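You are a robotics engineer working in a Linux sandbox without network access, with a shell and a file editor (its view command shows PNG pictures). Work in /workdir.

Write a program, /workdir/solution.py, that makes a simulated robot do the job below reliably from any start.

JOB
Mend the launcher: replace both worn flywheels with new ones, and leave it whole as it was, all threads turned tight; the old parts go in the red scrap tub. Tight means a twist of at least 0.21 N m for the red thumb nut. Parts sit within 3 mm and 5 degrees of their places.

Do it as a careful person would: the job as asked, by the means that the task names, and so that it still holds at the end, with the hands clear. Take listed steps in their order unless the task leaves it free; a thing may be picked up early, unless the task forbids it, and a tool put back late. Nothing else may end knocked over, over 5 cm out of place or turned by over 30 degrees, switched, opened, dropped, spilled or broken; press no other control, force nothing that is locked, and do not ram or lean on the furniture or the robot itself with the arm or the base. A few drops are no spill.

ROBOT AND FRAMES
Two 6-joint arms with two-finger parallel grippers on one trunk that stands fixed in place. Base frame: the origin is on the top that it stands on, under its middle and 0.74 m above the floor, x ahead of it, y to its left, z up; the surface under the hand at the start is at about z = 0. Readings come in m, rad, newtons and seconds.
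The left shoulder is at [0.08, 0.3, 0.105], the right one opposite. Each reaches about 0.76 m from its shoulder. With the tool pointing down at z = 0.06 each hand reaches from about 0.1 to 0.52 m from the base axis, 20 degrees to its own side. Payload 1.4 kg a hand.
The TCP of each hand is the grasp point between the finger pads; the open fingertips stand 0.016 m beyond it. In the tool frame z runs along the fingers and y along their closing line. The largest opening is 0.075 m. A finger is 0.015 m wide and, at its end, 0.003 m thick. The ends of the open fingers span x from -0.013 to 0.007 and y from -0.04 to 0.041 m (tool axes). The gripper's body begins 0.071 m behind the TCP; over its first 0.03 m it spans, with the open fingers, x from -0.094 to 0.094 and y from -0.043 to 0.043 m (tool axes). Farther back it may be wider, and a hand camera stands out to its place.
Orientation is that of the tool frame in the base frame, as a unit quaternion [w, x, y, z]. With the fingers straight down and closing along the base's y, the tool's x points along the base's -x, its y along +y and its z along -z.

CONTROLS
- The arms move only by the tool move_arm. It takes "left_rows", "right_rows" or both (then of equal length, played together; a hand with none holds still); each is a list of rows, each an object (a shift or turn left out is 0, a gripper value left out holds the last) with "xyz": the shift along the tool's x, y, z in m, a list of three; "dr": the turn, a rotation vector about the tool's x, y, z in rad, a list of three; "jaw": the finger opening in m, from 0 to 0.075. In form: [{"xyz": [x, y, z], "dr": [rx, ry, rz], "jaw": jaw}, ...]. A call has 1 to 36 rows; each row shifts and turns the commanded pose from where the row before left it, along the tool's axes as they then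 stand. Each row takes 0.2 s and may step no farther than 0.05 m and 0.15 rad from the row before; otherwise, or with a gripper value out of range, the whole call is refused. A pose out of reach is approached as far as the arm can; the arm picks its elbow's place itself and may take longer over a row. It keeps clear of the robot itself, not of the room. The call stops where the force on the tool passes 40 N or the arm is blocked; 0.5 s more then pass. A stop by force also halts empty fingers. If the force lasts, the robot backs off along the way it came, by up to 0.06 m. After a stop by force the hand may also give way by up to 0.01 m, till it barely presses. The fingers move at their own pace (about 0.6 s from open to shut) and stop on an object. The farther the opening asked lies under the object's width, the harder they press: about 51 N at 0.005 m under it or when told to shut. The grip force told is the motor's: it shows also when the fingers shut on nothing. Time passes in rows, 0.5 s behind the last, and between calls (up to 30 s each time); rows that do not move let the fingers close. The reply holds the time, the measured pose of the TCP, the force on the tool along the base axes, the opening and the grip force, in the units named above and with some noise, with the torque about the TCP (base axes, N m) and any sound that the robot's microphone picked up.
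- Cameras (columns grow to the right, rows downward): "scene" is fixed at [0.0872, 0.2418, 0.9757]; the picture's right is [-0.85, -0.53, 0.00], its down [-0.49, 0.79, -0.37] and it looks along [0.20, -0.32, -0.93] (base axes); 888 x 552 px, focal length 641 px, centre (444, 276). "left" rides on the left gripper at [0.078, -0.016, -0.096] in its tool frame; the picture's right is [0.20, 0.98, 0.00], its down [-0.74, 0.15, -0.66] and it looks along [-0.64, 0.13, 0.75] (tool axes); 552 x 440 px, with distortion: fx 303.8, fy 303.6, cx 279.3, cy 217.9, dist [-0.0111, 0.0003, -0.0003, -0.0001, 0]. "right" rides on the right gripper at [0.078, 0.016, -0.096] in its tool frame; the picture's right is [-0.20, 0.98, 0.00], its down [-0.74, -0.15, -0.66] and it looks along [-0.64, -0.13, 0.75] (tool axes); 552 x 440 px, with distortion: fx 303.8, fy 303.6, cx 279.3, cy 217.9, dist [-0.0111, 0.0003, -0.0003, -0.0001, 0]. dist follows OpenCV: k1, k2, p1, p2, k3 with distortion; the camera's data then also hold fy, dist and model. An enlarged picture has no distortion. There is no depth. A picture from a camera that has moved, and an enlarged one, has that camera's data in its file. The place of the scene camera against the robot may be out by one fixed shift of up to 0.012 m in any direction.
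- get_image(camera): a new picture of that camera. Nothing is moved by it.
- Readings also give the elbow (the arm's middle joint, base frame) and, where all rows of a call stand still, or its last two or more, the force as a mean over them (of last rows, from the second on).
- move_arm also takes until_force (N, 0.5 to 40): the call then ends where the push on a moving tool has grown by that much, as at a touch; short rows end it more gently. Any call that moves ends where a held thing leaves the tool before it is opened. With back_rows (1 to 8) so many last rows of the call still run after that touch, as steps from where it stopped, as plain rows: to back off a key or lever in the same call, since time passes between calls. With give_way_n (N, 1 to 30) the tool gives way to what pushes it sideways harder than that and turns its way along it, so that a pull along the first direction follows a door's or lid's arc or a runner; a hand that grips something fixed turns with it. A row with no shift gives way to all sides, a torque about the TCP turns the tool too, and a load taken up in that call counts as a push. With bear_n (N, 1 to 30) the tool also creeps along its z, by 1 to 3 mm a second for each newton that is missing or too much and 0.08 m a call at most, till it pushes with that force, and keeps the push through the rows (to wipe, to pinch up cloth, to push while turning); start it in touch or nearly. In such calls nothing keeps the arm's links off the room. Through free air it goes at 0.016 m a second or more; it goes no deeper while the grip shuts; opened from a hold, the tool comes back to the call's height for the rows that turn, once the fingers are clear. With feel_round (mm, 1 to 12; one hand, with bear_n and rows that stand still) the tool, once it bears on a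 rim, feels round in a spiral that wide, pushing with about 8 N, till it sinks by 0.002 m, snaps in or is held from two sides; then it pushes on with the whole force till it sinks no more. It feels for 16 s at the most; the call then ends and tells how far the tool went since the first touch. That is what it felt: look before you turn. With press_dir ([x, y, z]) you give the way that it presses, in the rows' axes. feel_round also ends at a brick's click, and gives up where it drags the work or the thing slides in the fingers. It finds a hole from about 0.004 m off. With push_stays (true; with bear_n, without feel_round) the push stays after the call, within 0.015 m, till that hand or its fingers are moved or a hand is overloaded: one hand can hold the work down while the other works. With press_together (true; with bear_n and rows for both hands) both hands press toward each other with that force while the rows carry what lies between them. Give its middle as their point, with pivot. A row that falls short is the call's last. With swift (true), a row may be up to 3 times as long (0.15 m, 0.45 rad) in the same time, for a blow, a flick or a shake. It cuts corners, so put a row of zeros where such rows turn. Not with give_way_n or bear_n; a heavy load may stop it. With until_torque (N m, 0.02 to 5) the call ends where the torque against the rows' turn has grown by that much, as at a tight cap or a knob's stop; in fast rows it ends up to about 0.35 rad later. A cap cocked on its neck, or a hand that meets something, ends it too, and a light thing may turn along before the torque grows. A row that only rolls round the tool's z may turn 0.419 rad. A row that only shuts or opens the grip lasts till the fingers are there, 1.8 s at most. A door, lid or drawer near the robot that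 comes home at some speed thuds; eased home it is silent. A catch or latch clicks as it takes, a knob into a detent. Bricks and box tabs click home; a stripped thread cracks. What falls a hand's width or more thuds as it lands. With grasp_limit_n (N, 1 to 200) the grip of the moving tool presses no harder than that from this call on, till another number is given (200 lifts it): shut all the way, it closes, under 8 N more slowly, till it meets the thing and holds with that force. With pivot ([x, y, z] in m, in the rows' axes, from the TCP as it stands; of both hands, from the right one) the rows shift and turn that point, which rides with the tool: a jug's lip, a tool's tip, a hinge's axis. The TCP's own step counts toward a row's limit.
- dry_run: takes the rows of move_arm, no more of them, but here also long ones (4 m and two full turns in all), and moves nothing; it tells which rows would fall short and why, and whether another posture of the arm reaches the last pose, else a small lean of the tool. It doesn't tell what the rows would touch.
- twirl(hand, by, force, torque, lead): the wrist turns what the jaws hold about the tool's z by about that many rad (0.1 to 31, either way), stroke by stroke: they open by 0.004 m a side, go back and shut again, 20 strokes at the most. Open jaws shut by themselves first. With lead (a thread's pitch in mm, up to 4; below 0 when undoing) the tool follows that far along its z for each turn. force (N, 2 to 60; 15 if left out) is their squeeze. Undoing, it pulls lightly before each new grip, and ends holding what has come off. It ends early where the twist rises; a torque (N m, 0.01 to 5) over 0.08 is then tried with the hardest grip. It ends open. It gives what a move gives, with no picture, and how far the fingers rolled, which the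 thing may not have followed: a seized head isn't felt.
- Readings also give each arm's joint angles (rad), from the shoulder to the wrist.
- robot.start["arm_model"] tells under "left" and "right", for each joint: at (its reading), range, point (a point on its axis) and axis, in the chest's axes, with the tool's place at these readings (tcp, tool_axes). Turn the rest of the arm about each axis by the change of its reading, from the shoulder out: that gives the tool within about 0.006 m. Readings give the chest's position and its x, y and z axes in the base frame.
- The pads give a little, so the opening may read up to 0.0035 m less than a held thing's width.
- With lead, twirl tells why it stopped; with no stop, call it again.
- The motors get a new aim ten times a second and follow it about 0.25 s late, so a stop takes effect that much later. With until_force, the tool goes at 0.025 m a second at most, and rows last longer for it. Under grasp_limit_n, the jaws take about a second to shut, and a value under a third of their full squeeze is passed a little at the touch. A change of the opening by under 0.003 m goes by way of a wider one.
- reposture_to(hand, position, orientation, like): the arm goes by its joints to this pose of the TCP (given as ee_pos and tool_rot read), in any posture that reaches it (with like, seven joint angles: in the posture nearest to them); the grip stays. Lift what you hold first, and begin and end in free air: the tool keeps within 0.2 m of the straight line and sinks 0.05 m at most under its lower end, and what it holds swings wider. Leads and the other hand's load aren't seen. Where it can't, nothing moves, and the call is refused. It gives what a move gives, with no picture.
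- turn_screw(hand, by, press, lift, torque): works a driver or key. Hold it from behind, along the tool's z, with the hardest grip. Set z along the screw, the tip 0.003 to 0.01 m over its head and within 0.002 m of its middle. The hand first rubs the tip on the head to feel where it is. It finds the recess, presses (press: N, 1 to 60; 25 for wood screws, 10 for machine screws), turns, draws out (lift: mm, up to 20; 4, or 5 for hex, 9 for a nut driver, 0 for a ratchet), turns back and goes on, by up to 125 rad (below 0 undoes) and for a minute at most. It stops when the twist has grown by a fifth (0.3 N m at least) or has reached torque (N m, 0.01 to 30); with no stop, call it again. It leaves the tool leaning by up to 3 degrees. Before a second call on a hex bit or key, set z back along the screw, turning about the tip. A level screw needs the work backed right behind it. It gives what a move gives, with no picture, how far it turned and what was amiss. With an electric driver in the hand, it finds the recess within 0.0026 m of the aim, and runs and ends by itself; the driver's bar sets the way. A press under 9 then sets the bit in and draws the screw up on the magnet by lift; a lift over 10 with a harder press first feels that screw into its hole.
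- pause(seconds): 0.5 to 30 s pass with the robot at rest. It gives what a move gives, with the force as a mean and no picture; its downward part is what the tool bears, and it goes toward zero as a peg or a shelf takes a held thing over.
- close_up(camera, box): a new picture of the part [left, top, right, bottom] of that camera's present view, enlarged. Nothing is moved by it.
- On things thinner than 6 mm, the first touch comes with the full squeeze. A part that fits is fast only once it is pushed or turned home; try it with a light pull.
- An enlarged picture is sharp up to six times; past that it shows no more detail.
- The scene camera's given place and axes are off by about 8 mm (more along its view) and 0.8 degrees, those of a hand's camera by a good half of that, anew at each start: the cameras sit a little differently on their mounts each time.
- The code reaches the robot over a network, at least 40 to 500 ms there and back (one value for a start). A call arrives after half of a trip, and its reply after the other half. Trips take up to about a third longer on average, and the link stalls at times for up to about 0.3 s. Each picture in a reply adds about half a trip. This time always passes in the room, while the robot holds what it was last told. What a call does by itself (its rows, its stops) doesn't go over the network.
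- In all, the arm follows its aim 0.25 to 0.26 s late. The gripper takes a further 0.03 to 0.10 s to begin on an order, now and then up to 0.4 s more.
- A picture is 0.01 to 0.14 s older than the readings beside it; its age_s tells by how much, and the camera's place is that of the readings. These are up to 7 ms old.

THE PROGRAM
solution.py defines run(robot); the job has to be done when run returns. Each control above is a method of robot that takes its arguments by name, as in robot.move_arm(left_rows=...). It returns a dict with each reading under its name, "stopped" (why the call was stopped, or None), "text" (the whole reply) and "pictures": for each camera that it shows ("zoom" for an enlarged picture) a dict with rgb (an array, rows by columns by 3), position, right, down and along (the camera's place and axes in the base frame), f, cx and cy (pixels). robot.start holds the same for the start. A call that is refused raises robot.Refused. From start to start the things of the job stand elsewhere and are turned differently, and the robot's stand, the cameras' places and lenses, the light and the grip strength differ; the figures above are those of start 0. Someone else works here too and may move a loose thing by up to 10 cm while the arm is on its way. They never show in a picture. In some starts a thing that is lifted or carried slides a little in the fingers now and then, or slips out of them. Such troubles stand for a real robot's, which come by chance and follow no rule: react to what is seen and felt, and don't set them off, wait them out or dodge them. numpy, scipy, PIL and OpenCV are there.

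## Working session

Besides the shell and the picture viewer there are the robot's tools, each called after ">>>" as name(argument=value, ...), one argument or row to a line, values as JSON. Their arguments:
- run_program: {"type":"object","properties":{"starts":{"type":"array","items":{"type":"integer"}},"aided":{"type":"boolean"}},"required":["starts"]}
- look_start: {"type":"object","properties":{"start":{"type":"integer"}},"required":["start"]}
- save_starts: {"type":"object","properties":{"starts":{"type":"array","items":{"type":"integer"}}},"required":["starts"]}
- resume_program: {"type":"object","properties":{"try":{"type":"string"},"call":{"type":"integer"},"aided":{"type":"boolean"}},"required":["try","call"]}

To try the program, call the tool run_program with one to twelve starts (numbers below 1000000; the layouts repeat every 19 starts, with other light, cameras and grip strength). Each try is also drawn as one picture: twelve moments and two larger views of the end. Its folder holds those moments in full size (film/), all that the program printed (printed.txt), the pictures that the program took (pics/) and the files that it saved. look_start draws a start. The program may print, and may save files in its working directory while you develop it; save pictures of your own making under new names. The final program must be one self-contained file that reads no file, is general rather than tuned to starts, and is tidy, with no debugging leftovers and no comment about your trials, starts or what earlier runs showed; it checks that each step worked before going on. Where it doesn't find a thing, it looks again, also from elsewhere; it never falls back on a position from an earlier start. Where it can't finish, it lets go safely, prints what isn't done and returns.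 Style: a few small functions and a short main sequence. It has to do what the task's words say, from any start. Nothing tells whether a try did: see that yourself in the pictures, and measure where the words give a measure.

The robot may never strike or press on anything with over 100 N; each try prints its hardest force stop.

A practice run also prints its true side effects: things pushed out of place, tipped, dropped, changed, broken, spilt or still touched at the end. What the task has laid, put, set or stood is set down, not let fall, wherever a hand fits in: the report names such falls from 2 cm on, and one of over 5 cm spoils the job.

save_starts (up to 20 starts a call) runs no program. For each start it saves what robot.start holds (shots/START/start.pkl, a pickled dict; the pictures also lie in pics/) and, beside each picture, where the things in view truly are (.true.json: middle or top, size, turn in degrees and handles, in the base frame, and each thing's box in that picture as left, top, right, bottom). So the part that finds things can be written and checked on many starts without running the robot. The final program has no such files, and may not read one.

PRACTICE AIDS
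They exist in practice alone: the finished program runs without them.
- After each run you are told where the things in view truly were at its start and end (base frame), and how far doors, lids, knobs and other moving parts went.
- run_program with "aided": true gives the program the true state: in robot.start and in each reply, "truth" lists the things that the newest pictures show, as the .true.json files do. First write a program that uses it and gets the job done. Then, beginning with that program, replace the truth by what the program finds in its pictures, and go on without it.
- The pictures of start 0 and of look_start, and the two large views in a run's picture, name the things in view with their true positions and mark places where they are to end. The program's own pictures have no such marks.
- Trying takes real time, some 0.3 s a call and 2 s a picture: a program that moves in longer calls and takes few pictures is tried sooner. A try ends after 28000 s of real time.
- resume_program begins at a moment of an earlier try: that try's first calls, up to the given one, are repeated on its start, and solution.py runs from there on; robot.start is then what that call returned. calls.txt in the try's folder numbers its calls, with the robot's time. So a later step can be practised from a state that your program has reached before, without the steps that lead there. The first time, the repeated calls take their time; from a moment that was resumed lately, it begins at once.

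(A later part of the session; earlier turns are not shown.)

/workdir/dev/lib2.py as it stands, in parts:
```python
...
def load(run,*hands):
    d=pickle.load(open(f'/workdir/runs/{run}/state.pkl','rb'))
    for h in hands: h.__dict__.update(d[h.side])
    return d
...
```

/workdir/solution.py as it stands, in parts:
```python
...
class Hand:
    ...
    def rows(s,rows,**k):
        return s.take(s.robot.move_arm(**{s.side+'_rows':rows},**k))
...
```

```bash
cd /workdir; cat > /tmp/t.py <<'EOF'
import json,glob,numpy as np
np.set_printoptions(precision=3,suppress=True,linewidth=200)
for s in range(19):
    T={}
    for f in glob.glob(f'shots/{s}/pics/*.true.json'):
        for t in json.load(open(f))['things']:
            T[(t['name'],tuple(t.get('centre',t.get('top'))))]=t
    g=lambda n:[t for k,t in T.items() if k[0]==n]
    lf=g('launcher leaflet')
    cam=json.load(open(glob.glob(f'shots/{s}/pics/*scene.json')[0]))
    print(s,'L',[(t['centre'][:2],t['yaw']) for t in g('launcher base')],'W',[t['centre'][:2] for t in g('new flywheel')],'tub',[(t['centre'][:2],t['yaw']) for t in g('scrap tub')],'leaf',[(t['centre'][:2],t['yaw'],t['size']) for t in lf],'cam',np.array(cam['position']).round(2))
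EOF
python3 /tmp/t.py; python3 - <<'EOF'
import cv2,numpy as np
ims=[cv2.resize(cv2.imread(f'/workdir/shots/{s}/pics/000_scene.png'),(444,276),interpolation=cv2.INTER_AREA) for s in range(19)]
for s,i in enumerate(ims): cv2.putText(i,str(s),(5,20),0,0.7,(255,255,0),2)
ims.append(ims[0]*0)
cv2.imwrite('/tmp/a.png',np.vstack([np.hstack(ims[i:i+4]) for i in range(0,20,4)]))
EOF
```

```text
0 L [([0.213, 0.09], -98.0)] W [[0.403, -0.105], [0.414, 0.004]] tub [([0.332, -0.245], -90.0)] leaf [] cam [0.09 0.24 0.98]
1 L [([0.406, 0.108], -98.0)] W [[0.276, 0.355], [0.379, 0.312]] tub [([0.332, -0.145], -90.0)] leaf [] cam [-0.24 -0.41  0.68]
2 L [([0.288, -0.002], -133.0)] W [[0.223, 0.22], [0.341, 0.22]] tub [([0.332, -0.245], -90.0)] leaf [([0.61, -0.141], -92.0, [0.42, 0.193, 0.265])] cam [ 0.02 -0.08  0.99]
3 L [([0.382, -0.302], -82.0)] W [[0.196, -0.118], [0.424, -0.047]] tub [([0.332, -0.545], -90.0)] leaf [([0.601, -0.247], -93.0, [0.42, 0.193, 0.265])] cam [-0.21  0.42  0.7 ]
4 L [([0.226, 0.075], -87.0)] W [[0.364, -0.034], [0.361, 0.072]] tub [([0.282, -0.195], -90.0)] leaf [([0.536, -0.048], -87.0, [0.42, 0.193, 0.265])] cam [-0.09  0.03  0.91]
5 L [([0.227, 0.077], -89.0)] W [[0.395, -0.013], [0.368, 0.216]] tub [] leaf [] cam [0.07 0.11 0.94]
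6 L [([0.291, 0.057], -99.0)] W [[0.382, 0.289], [0.427, 0.113]] tub [([0.332, -0.145], -90.0)] leaf [] cam [0.06 0.76 0.3 ]
7 L [([0.235, -0.004], -104.0)] W [[0.386, -0.027], [0.31, 0.218]] tub [([0.332, -0.245], -90.0)] leaf [] cam [-0.41  0.87  1.31]
8 L [([0.226, 0.064], -80.0)] W [[0.396, 0.155], [0.259, 0.369]] tub [] leaf [] cam [-0.97 -1.3   1.19]
9 L [([0.262, 0.085], -58.0)] W [[0.425, 0.238], [0.437, 0.358]] tub [([0.332, -0.145], -90.0)] leaf [([0.593, 0.128], -91.0, [0.42, 0.193, 0.265])] cam [-0.09 -0.41  0.81]
10 L [([0.227, -0.011], -108.0)] W [[0.414, -0.063], [0.203, 0.217]] tub [([0.332, -0.245], -90.0)] leaf [] cam [0.14 0.22 0.95]
11 L [([0.373, 0.072], -73.0)] W [[0.283, 0.308], [0.449, 0.279]] tub [([0.332, -0.145], -90.0)] leaf [] cam [ 0.06 -0.06  0.97]
12 L [([0.3, -0.076], -31.0)] W [[0.158, 0.156], [0.401, 0.118]] tub [([0.332, -0.345], -90.0)] leaf [([0.574, -0.221], -88.0, [0.42, 0.193, 0.265])] cam [-0.08 -1.18  0.58]
13 L [([0.337, 0.088], -65.0)] W [[0.262, 0.382], [0.319, 0.297]] tub [([0.332, -0.145], -90.0)] leaf [([0.568, 0.154], -89.0, [0.42, 0.193, 0.265])] cam [-0.16 -0.36  0.77]
14 L [([0.276, 0.068], -68.0)] W [[0.44, 0.016], [0.3, 0.3]] tub [([0.332, -0.245], -90.0)] leaf [] cam [-0.02 -0.08  0.95]
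15 L [([0.268, 0.047], -75.0)] W [[0.276, 0.253], [0.431, 0.193]] tub [([0.332, -0.245], -90.0)] leaf [([0.578, 0.075], -91.0, [0.42, 0.193, 0.265])] cam [ 0.04 -0.01  0.97]
16 L [([0.247, 0.086], -72.0)] W [[0.412, 0.009], [0.249, 0.29]] tub [] leaf [] cam [-0.28 -0.47  0.57]
17 L [([0.383, 0.064], -94.0)] W [[0.452, 0.342], [0.243, 0.06]] tub [([0.332, -0.145], -90.0)] leaf [] cam [0.01 0.78 0.33]
18 L [([0.263, 0.056], -124.0)] W [[0.045, 0.152], [0.18, 0.312]] tub [([0.282, -0.195], -90.0)] leaf [([0.567, -0.008], -86.0, [0.42, 0.193, 0.265])] cam [-0.13  0.17  0.97]
```

View /tmp/a.png

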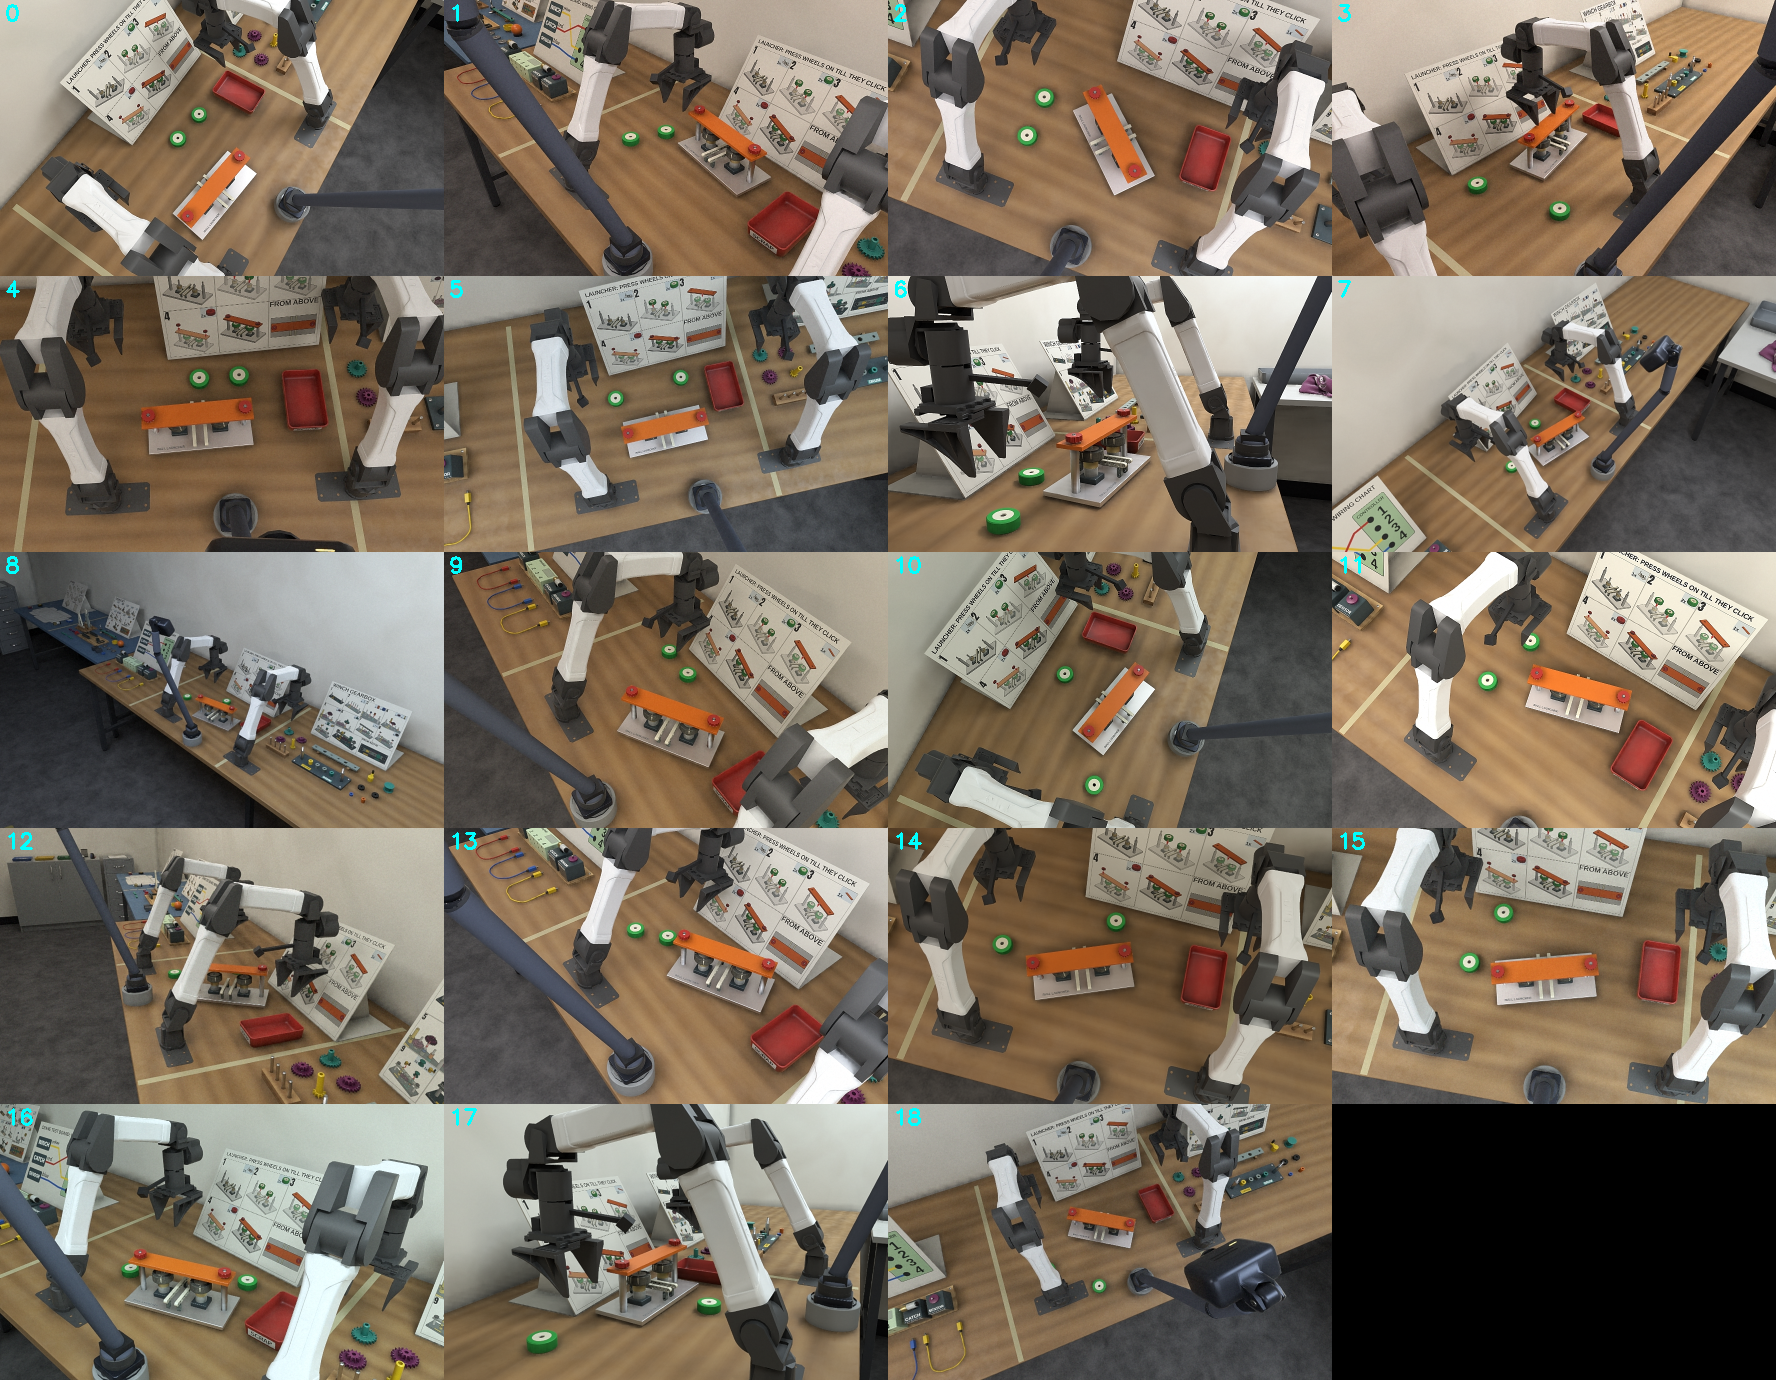

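```bash
mkdir -p /workdir/src; cd /workdir; df -h . /tmp | cat; du -sh runs; cat > src/a_geometry.py <<'EOF'
"""Mend the launcher: nuts and guard off, worn wheels to the tub, new wheels on, guard and nuts back.

Poses are 4x4 matrices in the base frame; lengths are in m, angles in rad.
"""
import cv2
import numpy as np
from scipy.spatial import cKDTree
from scipy.spatial.transform import Rotation

UP = np.array([0.0, 0.0, 1.0])


class Trouble(Exception):
    """A step did not work."""


# ---------------------------------------------------------------- poses

def pose(place=(0, 0, 0), turn=(0, 0, 0)):
    """The pose(s) with this place and rotation vector."""
    place, turn = np.broadcast_arrays(np.asarray(place, float), np.asarray(turn, float))
    T = np.tile(np.eye(4), place.shape[:-1] + (1, 1))
    T[..., :3, :3] = Rotation.from_rotvec(turn.reshape(-1, 3).copy()).as_matrix().reshape(turn.shape + (3,))
    T[..., :3, 3] = place
    return T


def framed(place, axes):
    return pose(place, Rotation.from_matrix(np.transpose(axes)).as_rotvec())


def twist(T):
    """Place and rotation vector of a pose as one 6-vector."""
    return np.r_[T[:3, 3], Rotation.from_matrix(T[:3, :3]).as_rotvec()]


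def inv(T):
    return np.linalg.inv(T)


def rotate(T, v):
    return np.einsum("...ij,...j->...i", T[..., :3, :3], v)


def apply(T, points):
    return rotate(T, points) + T[..., :3, 3]


def adjoint(T):
    """Carries a small twist from the frame T to the frame that T is given in."""
    R = T[:3, :3]
    return np.block([[R, np.cross(T[:3, 3], R.T).T], [np.zeros((3, 3)), R]])


def about(point, turn):
    return pose(point, turn) @ pose(-np.asarray(point))


def raised(T, height):
    return pose(np.multiply.outer(height, UP)) @ T


def heading(T):
    return np.arctan2(T[1, 0], T[0, 0])


def level(T, z):
    """The pose T stood upright at height z."""
    return pose([T[0, 3], T[1, 3], z], heading(T) * UP)


def angle(axis, u, v):
    """The turn about a unit axis that takes u toward v."""
    return np.arctan2(np.cross(u, v) @ axis, np.sum(u * v, -1) - (u @ axis) * (v @ axis))


def between(A, B, step, swing):
    """Evenly spaced poses after A up to B."""
    d = twist(inv(A) @ B)
    n = int(np.ceil(max(np.linalg.norm(d[:3]) / step, np.linalg.norm(d[3:]) / swing, 1e-6)))
    parts = np.outer(np.arange(1, n + 1) / n, d)
    return A @ pose(parts[:, :3], parts[:, 3:])


# ---------------------------------------------------------------- arm kinematics

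class Arm:
    """Base turn, three parallel hinges and two wrist joints whose axes cross."""
    JOINTS = [0, 1, 3, 4, 5, 6]
    MARGIN = np.array([0.05, 0.05, 0.5, 0.06, 0.1, 0.08])

    def __init__(self, start, side):
        model, chest = start["arm_model"][side], np.array(start["chest position"])
        self.at, limits, points, axes = (np.array(model[k])[self.JOINTS] for k in ("at", "range", "point", "axis"))
        self.low, self.high = limits[:, 0] + self.MARGIN, limits[:, 1] - self.MARGIN
        self.points, self.axes = points + chest, axes / np.linalg.norm(axes, axis=1)[:, None]
        self.tool = framed(model["tcp"] + chest, model["tool_axes"])
        self.wrist = self.points[5] + self.axes[5] * ((self.points[4] - self.points[5]) @ self.axes[5])

    def turn(self, joint, by):
        return about(self.points[joint], np.multiply.outer(by, self.axes[joint]))

    def forward(self, q):
        T = self.tool
        for joint in reversed(range(6)):
            T = self.turn(joint, q[..., joint] - self.at[joint]) @ T
        return T

    def inverse(self, T):
        """Joint angles for the tool pose(s) T, elbow up; the elbow is straight where T is too far."""
        (base, shoulder, elbow, hinge), (up, across, _, _, sway, roll) = self.points[:4], self.axes
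        G = T @ inv(self.tool)
        q0 = angle(up, np.cross(across, UP), apply(G, self.wrist) - base)
        G = self.turn(0, -q0) @ G
        aim = rotate(G, roll)
        lean = np.arcsin(np.clip(aim @ across, -1, 1)) - np.arcsin(roll @ across)
        q4 = lean * np.sign(np.cross(sway, roll) @ across)
        pitch = angle(across, rotate(self.turn(4, q4), roll), aim)
        q5 = angle(roll, across, rotate(self.turn(4, -q4) @ self.turn(1, -pitch) @ G, across))
        span = apply(G, self.wrist) + rotate(self.turn(1, pitch), hinge - self.wrist) - shoulder
        upper, fore = elbow - shoulder, hinge - elbow
        bend = (np.sum(span ** 2, -1) - upper @ upper - fore @ fore) / (2 * np.linalg.norm(upper) * np.linalg.norm(fore))
        q2 = np.arccos(np.clip(bend, -1, 1)) - angle(across, upper, fore)
        q1 = angle(across, apply(self.turn(2, q2), hinge) - shoulder, span)
        return self.at + np.stack([q0, q1, q2, pitch - q1 - q2, q4, q5], -1)
EOF
cat > /tmp/t.py <<'EOF'
exec(open('src/a_geometry.py').read())
import pickle,time
np.set_printoptions(precision=4,suppress=True,linewidth=170)
S=pickle.load(open('shots/0/start.pkl','rb'))
for side in ('left','right'):
    A=Arm(S,side);rng=np.random.default_rng(0)
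    q=A.at+rng.uniform(-1,1,(2000,6))*[1.5,.6,.7,.5,.7,2]
    t=time.time();T=A.forward(q);t1=time.time();q2=A.inverse(T);print(t1-t,time.time()-t1)
    e=np.abs(q2-q);print(np.median(e,0),e.max(0),(e.max(1)>0.01).mean())
    print(np.percentile(np.abs(A.forward(q2)-T).max((1,2)),[50,90,99]))
    t=time.time();A.inverse(T[0]);print(time.time()-t,A.low,A.high)
EOF
python3 /tmp/t.py
```

```text
Filesystem      Size  Used Avail Use% Mounted on
/dev/vda        252G  2.0G   80G   3% /
/dev/vda        252G  2.0G   80G   3% /
419M	runs
0.0020227432250976562 0.0030088424682617188
[0. 0. 0. 0. 0. 0.] [0.0001 0.     0.     0.     0.0001 0.0001] 0.0
[0. 0. 0.]
0.0005524158477783203 [-2.5331 -1.4859  0.5349 -1.4759  0.1349 -1.9795] [2.9694 2.0095 2.5543 1.4759 3.0067 1.9795]
0.00170135498046875 0.0026128292083740234
[0.0001 0.     0.     0.     0.     0.    ] [0.0002 0.     0.0001 0.0001 0.0002 0.0002] 0.0
[0. 0. 0.]
0.0004849433898925781 [-2.5331 -1.4859  0.5349 -1.4759  0.1349 -1.9795] [2.9694 2.0095 2.5543 1.4759 3.0067 1.9795]
```

```bash
cd /workdir; python3 - <<'EOF'
s=open('src/a_geometry.py').read()
s=s.replace("""    MARGIN = np.array([0.05, 0.05, 0.5, 0.06, 0.1, 0.08])
""","""    MARGIN = np.array([0.05, 0.05, 0.05, 0.06, 0.1, 0.08])
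    LEAST_BEND = 0.55
""").replace("""limits[:, 1] - self.MARGIN
""","""limits[:, 1] - self.MARGIN
        self.low[2] = self.LEAST_BEND
""")
open('src/a_geometry.py','w').write(s)
EOF
cat > dev/collect.py <<'EOF'
import pickle
def held(p,yaw,tilt=0.0): return pose(p,yaw*UP)@pose(turn=[0,np.pi-tilt,0])
class H0:
    def __init__(s,robot,side):
        s.robot,s.side,s.arm=robot,side,Arm(robot.start,side);s.take(robot.start)
    def take(s,r):
        w,*v=r[s.side+'_tool_rot'];s.read=pose(r[s.side+'_ee_pos'],Rotation.from_quat([*v,w]).as_rotvec());s.q=s.arm.inverse(s.read);s.w=r[s.side+'_width']
    def ok(s,T):
        q=s.arm.inverse(T);return ((q>s.arm.low)&(q<s.arm.high)).all(-1)
    def leaned(s,T):
        d=T[:3,3]-s.arm.points[0];a=np.cross(d,UP);a/=np.linalg.norm(a)
        L=about(T[:3,3],np.outer(np.arange(0,1.2,.02),a))@T;return L[s.ok(L).argmax()]
    def go(s,T,h=0.19):
        qa,qb=s.arm.inverse(s.leaned(raised(s.read,max(0,h-s.read[2,3])))),s.arm.inverse(s.leaned(raised(T,max(0,h-T[2,3]))))
        way=list(s.arm.forward(np.linspace(qa,qb,int(np.abs(qa-qb).max()/0.1)+2)))+[s.leaned(T)]
        A=s.read;rows=[]
        for X in way:
            for B in between(A,X,0.048,0.148):
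                d=twist(inv(A)@B);rows.append({'xyz':d[:3].tolist(),'dr':d[3:].tolist()});A=B
        for i in range(0,len(rows),36):
            r=s.robot.move_arm(**{s.side+'_rows':rows[i:i+36]});s.take(r)
            if r['stopped'] or 'reach' in r['text']: print(r['text'].split('\n')[-1][:150])
    def pic(s,tag,cam=None):
        r=s.robot.get_image(camera=cam or s.side);pc=r['pictures'][cam or s.side]
        LOG.append(dict(tag=tag,side=cam or s.side,read=s.read,w=s.w,pic=pc,truth=r.get('truth')))
    def at(s,az,r,z,roll):
        k=1 if s.side=='left' else -1
        return held(s.arm.points[0]*[1,1,0]+[r*np.cos(az),k*r*np.sin(az),z],k*(az+roll))
LOG=[]
def run(robot):
    L,R=H0(robot,'left'),H0(robot,'right')
    for H in (L,R): H.go(H.at(0.9,0.2,0.2,0))
    L.pic('scene','scene')
    for H in (L,R):
        for az,roll in ((0.5,0),(0,-0.0),(-0.4,-0.9),(-0.9,-0.9),(-0.9,0.5)):
            H.go(H.at(az,0.2,0.2,roll));H.pic('survey')
        g=[t for l in LOG for t in l['truth'] if t['name']=='wheel guard'][0];c=np.array(g['centre']);a=np.radians(g['yaw'])
        n=min([c+k*0.11*np.array([np.cos(a),np.sin(a),0]) for k in (-1,1)],key=lambda p:np.linalg.norm(p-H.arm.points[0]))
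        d=n-H.arm.points[0];az=np.arctan2(d[1],d[0]);r=min(np.hypot(*d[:2]),0.42)
        for rr,z,roll in ((r-0.04,0.19,-0.7),(r-0.02,0.17,0.7),(r,0.165,0)):
            H.go(held(H.arm.points[0]*[1,1,0]+[rr*np.cos(az),rr*np.sin(az),z],az+roll),0.17);H.pic('near')
        H.go(H.at(0.9,0.2,0.2,0))
    pickle.dump(dict(log=LOG,start={k:v for k,v in robot.start.items() if k!='pictures'}),open('log.pkl','wb'))
EOF
cat src/a_geometry.py dev/collect.py > solution.py
```

```text
(no output)
```

>>> run_program(
  starts=[1,3,8,12,17,18,9,2],
  aided=true,
)

```text
start 1: the program ran to its end; ended at 61 s after 37 calls; force stops 0; side effects: none; picture: runs/018_start1/film.png
truly, at the start (base frame, m): launcher base middle [0.406, 0.108, 0.062], turned -98.0 degrees; wheel guard middle [0.406, 0.108, 0.104], turned -98.0 degrees; new flywheel middle [0.276, 0.355, 0.01], turned 54.0 degrees; new flywheel middle [0.379, 0.312, 0.01], turned 33.0 degrees; red thumb nut middle [0.422, 0.217, 0.115], turned -98.0 degrees; red thumb nut middle [0.39, -0.001, 0.115], turned -98.0 degrees; worn flywheel middle [0.413, 0.158, 0.069], turned -98.0 degrees; worn flywheel middle [0.398, 0.058, 0.069], turned -98.0 degrees; red scrap tub top [0.332, -0.145, 0.004], turned -90.0 degrees; drum gear middle [0.422, -0.305, 0.018], turned -79.0 degrees; double gear middle [0.337, -0.315, 0.01], turned -73.0 degrees; double gear middle [0.412, -0.395, 0.01], turned -56.0 degrees; crank pinion middle [0.332, -0.4, 0.028], turned -90.0 degrees; scrap tub middle [0.332, -0.145, 0.018], turned -90.0 degrees; bearing bridge middle [0.402, -0.6, 0.016], turned -90.0 degrees; bridge rest middle [0.402, -0.6, 0.006], turned -90.0 degrees
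truly, at the end (base frame, m): launcher base middle [0.406, 0.108, 0.062], turned -98.0 degrees; wheel guard middle [0.406, 0.108, 0.104], turned -98.0 degrees; new flywheel middle [0.276, 0.355, 0.01], turned 54.0 degrees; new flywheel middle [0.379, 0.312, 0.01], turned 33.0 degrees; red thumb nut middle [0.422, 0.217, 0.115], turned -98.0 degrees; red thumb nut middle [0.39, -0.001, 0.115], turned -98.0 degrees; worn flywheel middle [0.413, 0.158, 0.069], turned -98.0 degrees; worn flywheel middle [0.398, 0.058, 0.069], turned -98.0 degrees; steel axle middle [0.252, -0.41, 0.035], turned -90.0 degrees; steel axle middle [0.252, -0.38, 0.035], turned -90.0 degrees; axle block middle [0.252, -0.365, 0.011], turned -90.0 degrees; crank pinion middle [0.332, -0.4, 0.028], turned -90.0 degrees; double gear middle [0.337, -0.315, 0.01], turned -73.0 degrees; double gear middle [0.412, -0.395, 0.01], turned -56.0 degrees; bearing bridge middle [0.402, -0.6, 0.016], turned -90.0 degrees; bridge rest middle [0.402, -0.6, 0.006], turned -90.0 degrees

start 3: the program ran to its end; ended at 61 s after 37 calls; force stops 0; side effects: none; picture: runs/018_start3/film.png
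truly, at the start (base frame, m): launcher base middle [0.382, -0.302, 0.062], turned -82.0 degrees; wheel guard middle [0.382, -0.302, 0.104], turned -82.0 degrees; new flywheel middle [0.196, -0.118, 0.01], turned -171.0 degrees; new flywheel middle [0.424, -0.047, 0.01], turned 70.0 degrees; red thumb nut middle [0.366, -0.193, 0.115], turned -82.0 degrees; red thumb nut middle [0.398, -0.411, 0.115], turned -82.0 degrees; worn flywheel middle [0.375, -0.252, 0.069], turned -82.0 degrees; worn flywheel middle [0.39, -0.353, 0.069], turned -82.0 degrees; red scrap tub top [0.332, -0.545, 0.004], turned -90.0 degrees; launcher leaflet middle [0.601, -0.247, 0.133], turned -93.0 degrees; scrap tub middle [0.332, -0.545, 0.018], turned -90.0 degrees; drum gear middle [0.422, -0.705, 0.018], turned -79.0 degrees
truly, at the end (base frame, m): launcher base middle [0.382, -0.302, 0.062], turned -82.0 degrees; wheel guard middle [0.382, -0.302, 0.104], turned -82.0 degrees; new flywheel middle [0.196, -0.118, 0.01], turned -171.0 degrees; new flywheel middle [0.424, -0.047, 0.01], turned 70.0 degrees; red thumb nut middle [0.366, -0.193, 0.115], turned -82.0 degrees; red thumb nut middle [0.398, -0.411, 0.115], turned -82.0 degrees; worn flywheel middle [0.375, -0.252, 0.069], turned -82.0 degrees; worn flywheel middle [0.39, -0.353, 0.069], turned -82.0 degrees; red scrap tub top [0.332, -0.545, 0.004], turned -90.0 degrees; scrap tub middle [0.332, -0.545, 0.018], turned -90.0 degrees; steel axle middle [0.252, -0.72, 0.035], turned -90.0 degrees; steel axle middle [0.252, -0.75, 0.035], turned -90.0 degrees; double gear middle [0.337, -0.715, 0.01], turned -73.0 degrees; axle block middle [0.252, -0.765, 0.011], turned -90.0 degrees; steel axle middle [0.252, -0.78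, 0.035], turned -90.0 degrees; drum gear middle [0.422, -0.705, 0.018], turned -79.0 degrees

start 8: the program ran to its end; ended at 63 s after 37 calls; force stops 0; side effects: none; picture: runs/018_start8/film.png
truly, at the start (base frame, m): launcher base middle [0.226, 0.064, 0.062], turned -80.0 degrees; wheel guard middle [0.226, 0.064, 0.104], turned -80.0 degrees; new flywheel middle [0.396, 0.155, 0.01], turned -17.0 degrees; new flywheel middle [0.259, 0.369, 0.01], turned -79.0 degrees; red thumb nut middle [0.206, 0.172, 0.115], turned -80.0 degrees; red thumb nut middle [0.246, -0.044, 0.115], turned -80.0 degrees; worn flywheel middle [0.217, 0.114, 0.069], turned -80.0 degrees; worn flywheel middle [0.235, 0.014, 0.069], turned -80.0 degrees; drum gear middle [0.422, -0.305, 0.018], turned -79.0 degrees; double gear middle [0.337, -0.315, 0.01], turned -73.0 degrees; double gear middle [0.412, -0.395, 0.01], turned -56.0 degrees; crank pinion middle [0.332, -0.4, 0.028], turned -90.0 degrees; steel axle middle [0.252, -0.32, 0.035], turned -90.0 degrees; steel axle middle [0.252, -0.35, 0.035], turned -90.0 degrees; steel axle middle [0.252, -0.38, 0.035], turned -90.0 degrees; axle block middle [0.252, -0.365, 0.011], turned -90.0 degrees
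truly, at the end (base frame, m): launcher base middle [0.226, 0.064, 0.062], turned -80.0 degrees; wheel guard middle [0.226, 0.064, 0.104], turned -80.0 degrees; new flywheel middle [0.396, 0.155, 0.01], turned -17.0 degrees; new flywheel middle [0.259, 0.369, 0.01], turned -79.0 degrees; red thumb nut middle [0.206, 0.172, 0.115], turned -80.0 degrees; worn flywheel middle [0.217, 0.114, 0.069], turned -80.0 degrees; worn flywheel middle [0.235, 0.014, 0.069], turned -80.0 degrees; red scrap tub top [0.332, -0.145, 0.004], turned -90.0 degrees; steel axle middle [0.252, -0.41, 0.035], turned -90.0 degrees; steel axle middle [0.252, -0.38, 0.035], turned -90.0 degrees; steel axle middle [0.252, -0.35, 0.035], turned -90.0 degrees; axle block middle [0.252, -0.365, 0.011], turned -90.0 degrees; steel axle middle [0.252, -0.32, 0.035], turned -90.0 degrees; crank pinion middle [0.332, -0.4, 0.028], turned -90.0 degrees; double gear middle [0.337, -0.315, 0.01], turned -73.0 degrees; double gear middle [0.412, -0.395, 0.01], turned -56.0 degrees

start 12: the program ran to its end; ended at 61 s after 37 calls; force stops 0; side effects: none; picture: runs/018_start12/film.png
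truly, at the start (base frame, m): launcher base middle [0.3, -0.076, 0.062], turned -31.0 degrees; wheel guard middle [0.3, -0.076, 0.104], turned -31.0 degrees; new flywheel middle [0.158, 0.156, 0.01], turned -126.0 degrees; new flywheel middle [0.401, 0.118, 0.01], turned 122.0 degrees; red thumb nut middle [0.394, -0.132, 0.115], turned -31.0 degrees; worn flywheel middle [0.256, -0.05, 0.069], turned -31.0 degrees; worn flywheel middle [0.344, -0.102, 0.069], turned -31.0 degrees; red scrap tub top [0.332, -0.345, 0.004], turned -90.0 degrees; scrap tub middle [0.332, -0.345, 0.018], turned -90.0 degrees; launcher leaflet middle [0.574, -0.221, 0.133], turned -88.0 degrees; drum gear middle [0.422, -0.505, 0.018], turned -79.0 degrees; double gear middle [0.337, -0.515, 0.01], turned -73.0 degrees; steel axle middle [0.252, -0.52, 0.035], turned -90.0 degrees; steel axle middle [0.252, -0.55, 0.035], turned -90.0 degrees; double gear middle [0.412, -0.595, 0.01], turned -56.0 degrees; axle block middle [0.252, -0.565, 0.011], turned -90.0 degrees
truly, at the end (base frame, m): launcher base middle [0.3, -0.076, 0.062], turned -31.0 degrees; wheel guard middle [0.3, -0.076, 0.104], turned -31.0 degrees; new flywheel middle [0.158, 0.156, 0.01], turned -126.0 degrees; new flywheel middle [0.401, 0.118, 0.01], turned 122.0 degrees; red thumb nut middle [0.205, -0.019, 0.115], turned -31.0 degrees; worn flywheel middle [0.256, -0.05, 0.069], turned -31.0 degrees; red scrap tub top [0.332, -0.345, 0.004], turned -90.0 degrees; steel axle middle [0.252, -0.52, 0.035], turned -90.0 degrees; steel axle middle [0.252, -0.55, 0.035], turned -90.0 degrees; steel axle middle [0.252, -0.58, 0.035], turned -90.0 degrees; axle block middle [0.252, -0.565, 0.011], turned -90.0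 degrees; steel axle middle [0.252, -0.61, 0.035], turned -90.0 degrees; double gear middle [0.337, -0.515, 0.01], turned -73.0 degrees; scrap tub middle [0.332, -0.345, 0.018], turned -90.0 degrees; crank pinion middle [0.332, -0.6, 0.028], turned -90.0 degrees; drum gear middle [0.422, -0.505, 0.018], turned -79.0 degrees

start 17: the program ran to its end; ended at 67 s after 37 calls; force stops 0; side effects: none; picture: runs/018_start17/film.png
truly, at the start (base frame, m): launcher base middle [0.383, 0.064, 0.062], turned -94.0 degrees; wheel guard middle [0.383, 0.064, 0.104], turned -94.0 degrees; new flywheel middle [0.452, 0.342, 0.01], turned -74.0 degrees; new flywheel middle [0.243, 0.06, 0.01], turned -153.0 degrees; red thumb nut middle [0.39, 0.173, 0.115], turned -94.0 degrees; red thumb nut middle [0.376, -0.046, 0.115], turned -94.0 degrees; worn flywheel middle [0.386, 0.115, 0.069], turned -94.0 degrees; worn flywheel middle [0.38, 0.013, 0.069], turned -94.0 degrees; drum gear middle [0.422, -0.305, 0.018], turned -79.0 degrees; double gear middle [0.337, -0.315, 0.01], turned -73.0 degrees; double gear middle [0.412, -0.395, 0.01], turned -56.0 degrees; crank pinion middle [0.332, -0.4, 0.028], turned -90.0 degrees; steel axle middle [0.252, -0.38, 0.035], turned -90.0 degrees; axle block middle [0.252, -0.365, 0.011], turned -90.0 degrees; scrap tub middle [0.332, -0.145, 0.018], turned -90.0 degrees; steel axle middle [0.252, -0.41, 0.035], turned -90.0 degrees
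truly, at the end (base frame, m): launcher base middle [0.383, 0.064, 0.062], turned -94.0 degrees; wheel guard middle [0.383, 0.064, 0.104], turned -94.0 degrees; new flywheel middle [0.452, 0.342, 0.01], turned -74.0 degrees; new flywheel middle [0.243, 0.06, 0.01], turned -153.0 degrees; red thumb nut middle [0.39, 0.173, 0.115], turned -94.0 degrees; red thumb nut middle [0.376, -0.046, 0.115], turned -94.0 degrees; worn flywheel middle [0.386, 0.115, 0.069], turned -94.0 degrees; worn flywheel middle [0.38, 0.013, 0.069], turned -94.0 degrees; steel axle middle [0.252, -0.41, 0.035], turned -90.0 degrees; steel axle middle [0.252, -0.38, 0.035], turned -90.0 degrees; steel axle middle [0.252, -0.35, 0.035], turned -90.0 degrees; axle block middle [0.252, -0.365, 0.011], turned -90.0 degrees; steel axle middle [0.252, -0.32, 0.035], turned -90.0 degrees; crank pinion middle [0.332, -0.4, 0.028], turned -90.0 degrees; double gear middle [0.337, -0.315, 0.01], turned -73.0 degrees; double gear middle [0.412, -0.395, 0.01], turned -56.0 degrees

start 18: the program ran to its end; ended at 66 s after 37 calls; force stops 0; side effects: none; picture: runs/018_start18/film.png
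truly, at the start (base frame, m): launcher base middle [0.263, 0.056, 0.062], turned -124.0 degrees; wheel guard middle [0.263, 0.056, 0.104], turned -124.0 degrees; new flywheel middle [0.045, 0.152, 0.01], turned 111.0 degrees; new flywheel middle [0.18, 0.312, 0.01], turned -82.0 degrees; red thumb nut middle [0.324, 0.148, 0.115], turned -124.0 degrees; red thumb nut middle [0.201, -0.035, 0.115], turned -124.0 degrees; worn flywheel middle [0.291, 0.099, 0.069], turned -124.0 degrees; worn flywheel middle [0.234, 0.014, 0.069], turned -124.0 degrees; red scrap tub top [0.282, -0.195, 0.004], turned -90.0 degrees; drum gear middle [0.372, -0.355, 0.018], turned -79.0 degrees; double gear middle [0.287, -0.365, 0.01], turned -73.0 degrees; scrap tub middle [0.282, -0.195, 0.018], turned -90.0 degrees; double gear middle [0.362, -0.445, 0.01], turned -56.0 degrees; axle block middle [0.202, -0.415, 0.011], turned -90.0 degrees; launcher leaflet middle [0.567, -0.008, 0.133], turned -86.0 degrees; bearing bridge middle [0.352, -0.65, 0.016], turned -90.0 degrees
truly, at the end (base frame, m): launcher base middle [0.263, 0.056, 0.062], turned -124.0 degrees; wheel guard middle [0.263, 0.056, 0.104], turned -124.0 degrees; new flywheel middle [0.045, 0.152, 0.01], turned 111.0 degrees; red thumb nut middle [0.324, 0.148, 0.115], turned -124.0 degrees; red thumb nut middle [0.201, -0.035, 0.115], turned -124.0 degrees; worn flywheel middle [0.291, 0.099, 0.069], turned -124.0 degrees; worn flywheel middle [0.234, 0.014, 0.069], turned -124.0 degrees; red scrap tub top [0.282, -0.195, 0.004], turned -90.0 degrees; steel axle middle [0.202, -0.46, 0.035], turned -90.0 degrees; steel axle middle [0.202, -0.43, 0.035], turned -90.0 degrees; steel axle middle [0.202, -0.4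, 0.035], turned -90.0 degrees; steel axle middle [0.202, -0.37, 0.035], turned -90.0 degrees; axle block middle [0.202, -0.415, 0.011], turned -90.0 degrees; crank pinion middle [0.282, -0.45, 0.028], turned -90.0 degrees; double gear middle [0.287, -0.365, 0.01], turned -73.0 degrees; double gear middle [0.362, -0.445, 0.01], turned -56.0 degrees

start 9: the program ran to its end; ended at 61 s after 37 calls; force stops 0; side effects: none; picture: runs/018_start9/film.png
truly, at the start (base frame, m): launcher base middle [0.262, 0.085, 0.062], turned -58.0 degrees; wheel guard middle [0.262, 0.085, 0.104], turned -58.0 degrees; new flywheel middle [0.425, 0.238, 0.01], turned -1.0 degrees; new flywheel middle [0.437, 0.358, 0.01], turned -97.0 degrees; red thumb nut middle [0.204, 0.178, 0.115], turned -58.0 degrees; red thumb nut middle [0.32, -0.008, 0.115], turned -58.0 degrees; worn flywheel middle [0.235, 0.128, 0.069], turned -58.0 degrees; worn flywheel middle [0.289, 0.042, 0.069], turned -58.0 degrees; drum gear middle [0.422, -0.305, 0.018], turned -79.0 degrees; double gear middle [0.337, -0.315, 0.01], turned -73.0 degrees; double gear middle [0.412, -0.395, 0.01], turned -56.0 degrees; crank pinion middle [0.332, -0.4, 0.028], turned -90.0 degrees; scrap tub middle [0.332, -0.145, 0.018], turned -90.0 degrees; launcher leaflet middle [0.593, 0.128, 0.133], turned -91.0 degrees; bearing bridge middle [0.402, -0.6, 0.016], turned -90.0 degrees; bridge rest middle [0.402, -0.6, 0.006], turned -90.0 degrees
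truly, at the end (base frame, m): launcher base middle [0.262, 0.085, 0.062], turned -58.0 degrees; wheel guard middle [0.262, 0.085, 0.104], turned -58.0 degrees; new flywheel middle [0.425, 0.238, 0.01], turned -1.0 degrees; new flywheel middle [0.437, 0.358, 0.01], turned -97.0 degrees; red thumb nut middle [0.204, 0.178, 0.115], turned -58.0 degrees; red thumb nut middle [0.32, -0.008, 0.115], turned -58.0 degrees; worn flywheel middle [0.235, 0.128, 0.069], turned -58.0 degrees; worn flywheel middle [0.289, 0.042, 0.069], turned -58.0 degrees; red scrap tub top [0.332, -0.145, 0.004], turned -90.0 degrees; steel axle middle [0.252, -0.41, 0.035], turned -90.0 degrees; axle block middle [0.252, -0.365, 0.011], turned -90.0 degrees; crank pinion middle [0.332, -0.4, 0.028], turned -90.0 degrees; double gear middle [0.337, -0.315, 0.01], turned -73.0 degrees; double gear middle [0.412, -0.395, 0.01], turned -56.0 degrees; bearing bridge middle [0.402, -0.6, 0.016], turned -90.0 degrees; bridge rest middle [0.402, -0.6, 0.006], turned -90.0 degrees

start 2: the program ran to its end; ended at 66 s after 37 calls; force stops 0; side effects: none; picture: runs/018_start2/film.png
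truly, at the start (base frame, m): launcher base middle [0.288, -0.002, 0.062], turned -133.0 degrees; wheel guard middle [0.288, -0.002, 0.104], turned -133.0 degrees; new flywheel middle [0.223, 0.22, 0.01], turned 49.0 degrees; new flywheel middle [0.341, 0.22, 0.01], turned -100.0 degrees; red thumb nut middle [0.364, 0.078, 0.115], turned -133.0 degrees; red thumb nut middle [0.213, -0.082, 0.115], turned -133.0 degrees; worn flywheel middle [0.324, 0.035, 0.069], turned -133.0 degrees; worn flywheel middle [0.253, -0.039, 0.069], turned -133.0 degrees; red scrap tub top [0.332, -0.245, 0.004], turned -90.0 degrees; scrap tub middle [0.332, -0.245, 0.018], turned -90.0 degrees; drum gear middle [0.422, -0.405, 0.018], turned -79.0 degrees; double gear middle [0.337, -0.415, 0.01], turned -73.0 degrees; double gear middle [0.412, -0.495, 0.01], turned -56.0 degrees; axle block middle [0.252, -0.465, 0.011], turned -90.0 degrees; steel axle middle [0.252, -0.48, 0.035], turned -90.0 degrees; launcher leaflet middle [0.61, -0.141, 0.133], turned -92.0 degrees
truly, at the end (base frame, m): launcher base middle [0.288, -0.002, 0.062], turned -133.0 degrees; wheel guard middle [0.288, -0.002, 0.104], turned -133.0 degrees; new flywheel middle [0.223, 0.22, 0.01], turned 49.0 degrees; new flywheel middle [0.341, 0.22, 0.01], turned -100.0 degrees; red thumb nut middle [0.364, 0.078, 0.115], turned -133.0 degrees; red thumb nut middle [0.213, -0.082, 0.115], turned -133.0 degrees; worn flywheel middle [0.324, 0.035, 0.069], turned -133.0 degrees; worn flywheel middle [0.253, -0.039, 0.069], turned -133.0 degrees; red scrap tub top [0.332, -0.245, 0.004], turned -90.0 degrees; steel axle middle [0.252, -0.45, 0.035], turned -90.0 degrees; steel axle middle [0.252, -0.42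, 0.035], turned -90.0 degrees; steel axle middle [0.252, -0.48, 0.035], turned -90.0 degrees; steel axle middle [0.252, -0.51, 0.035], turned -90.0 degrees; axle block middle [0.252, -0.465, 0.011], turned -90.0 degrees; crank pinion middle [0.332, -0.5, 0.028], turned -90.0 degrees; double gear middle [0.337, -0.415, 0.01], turned -73.0 degrees
```

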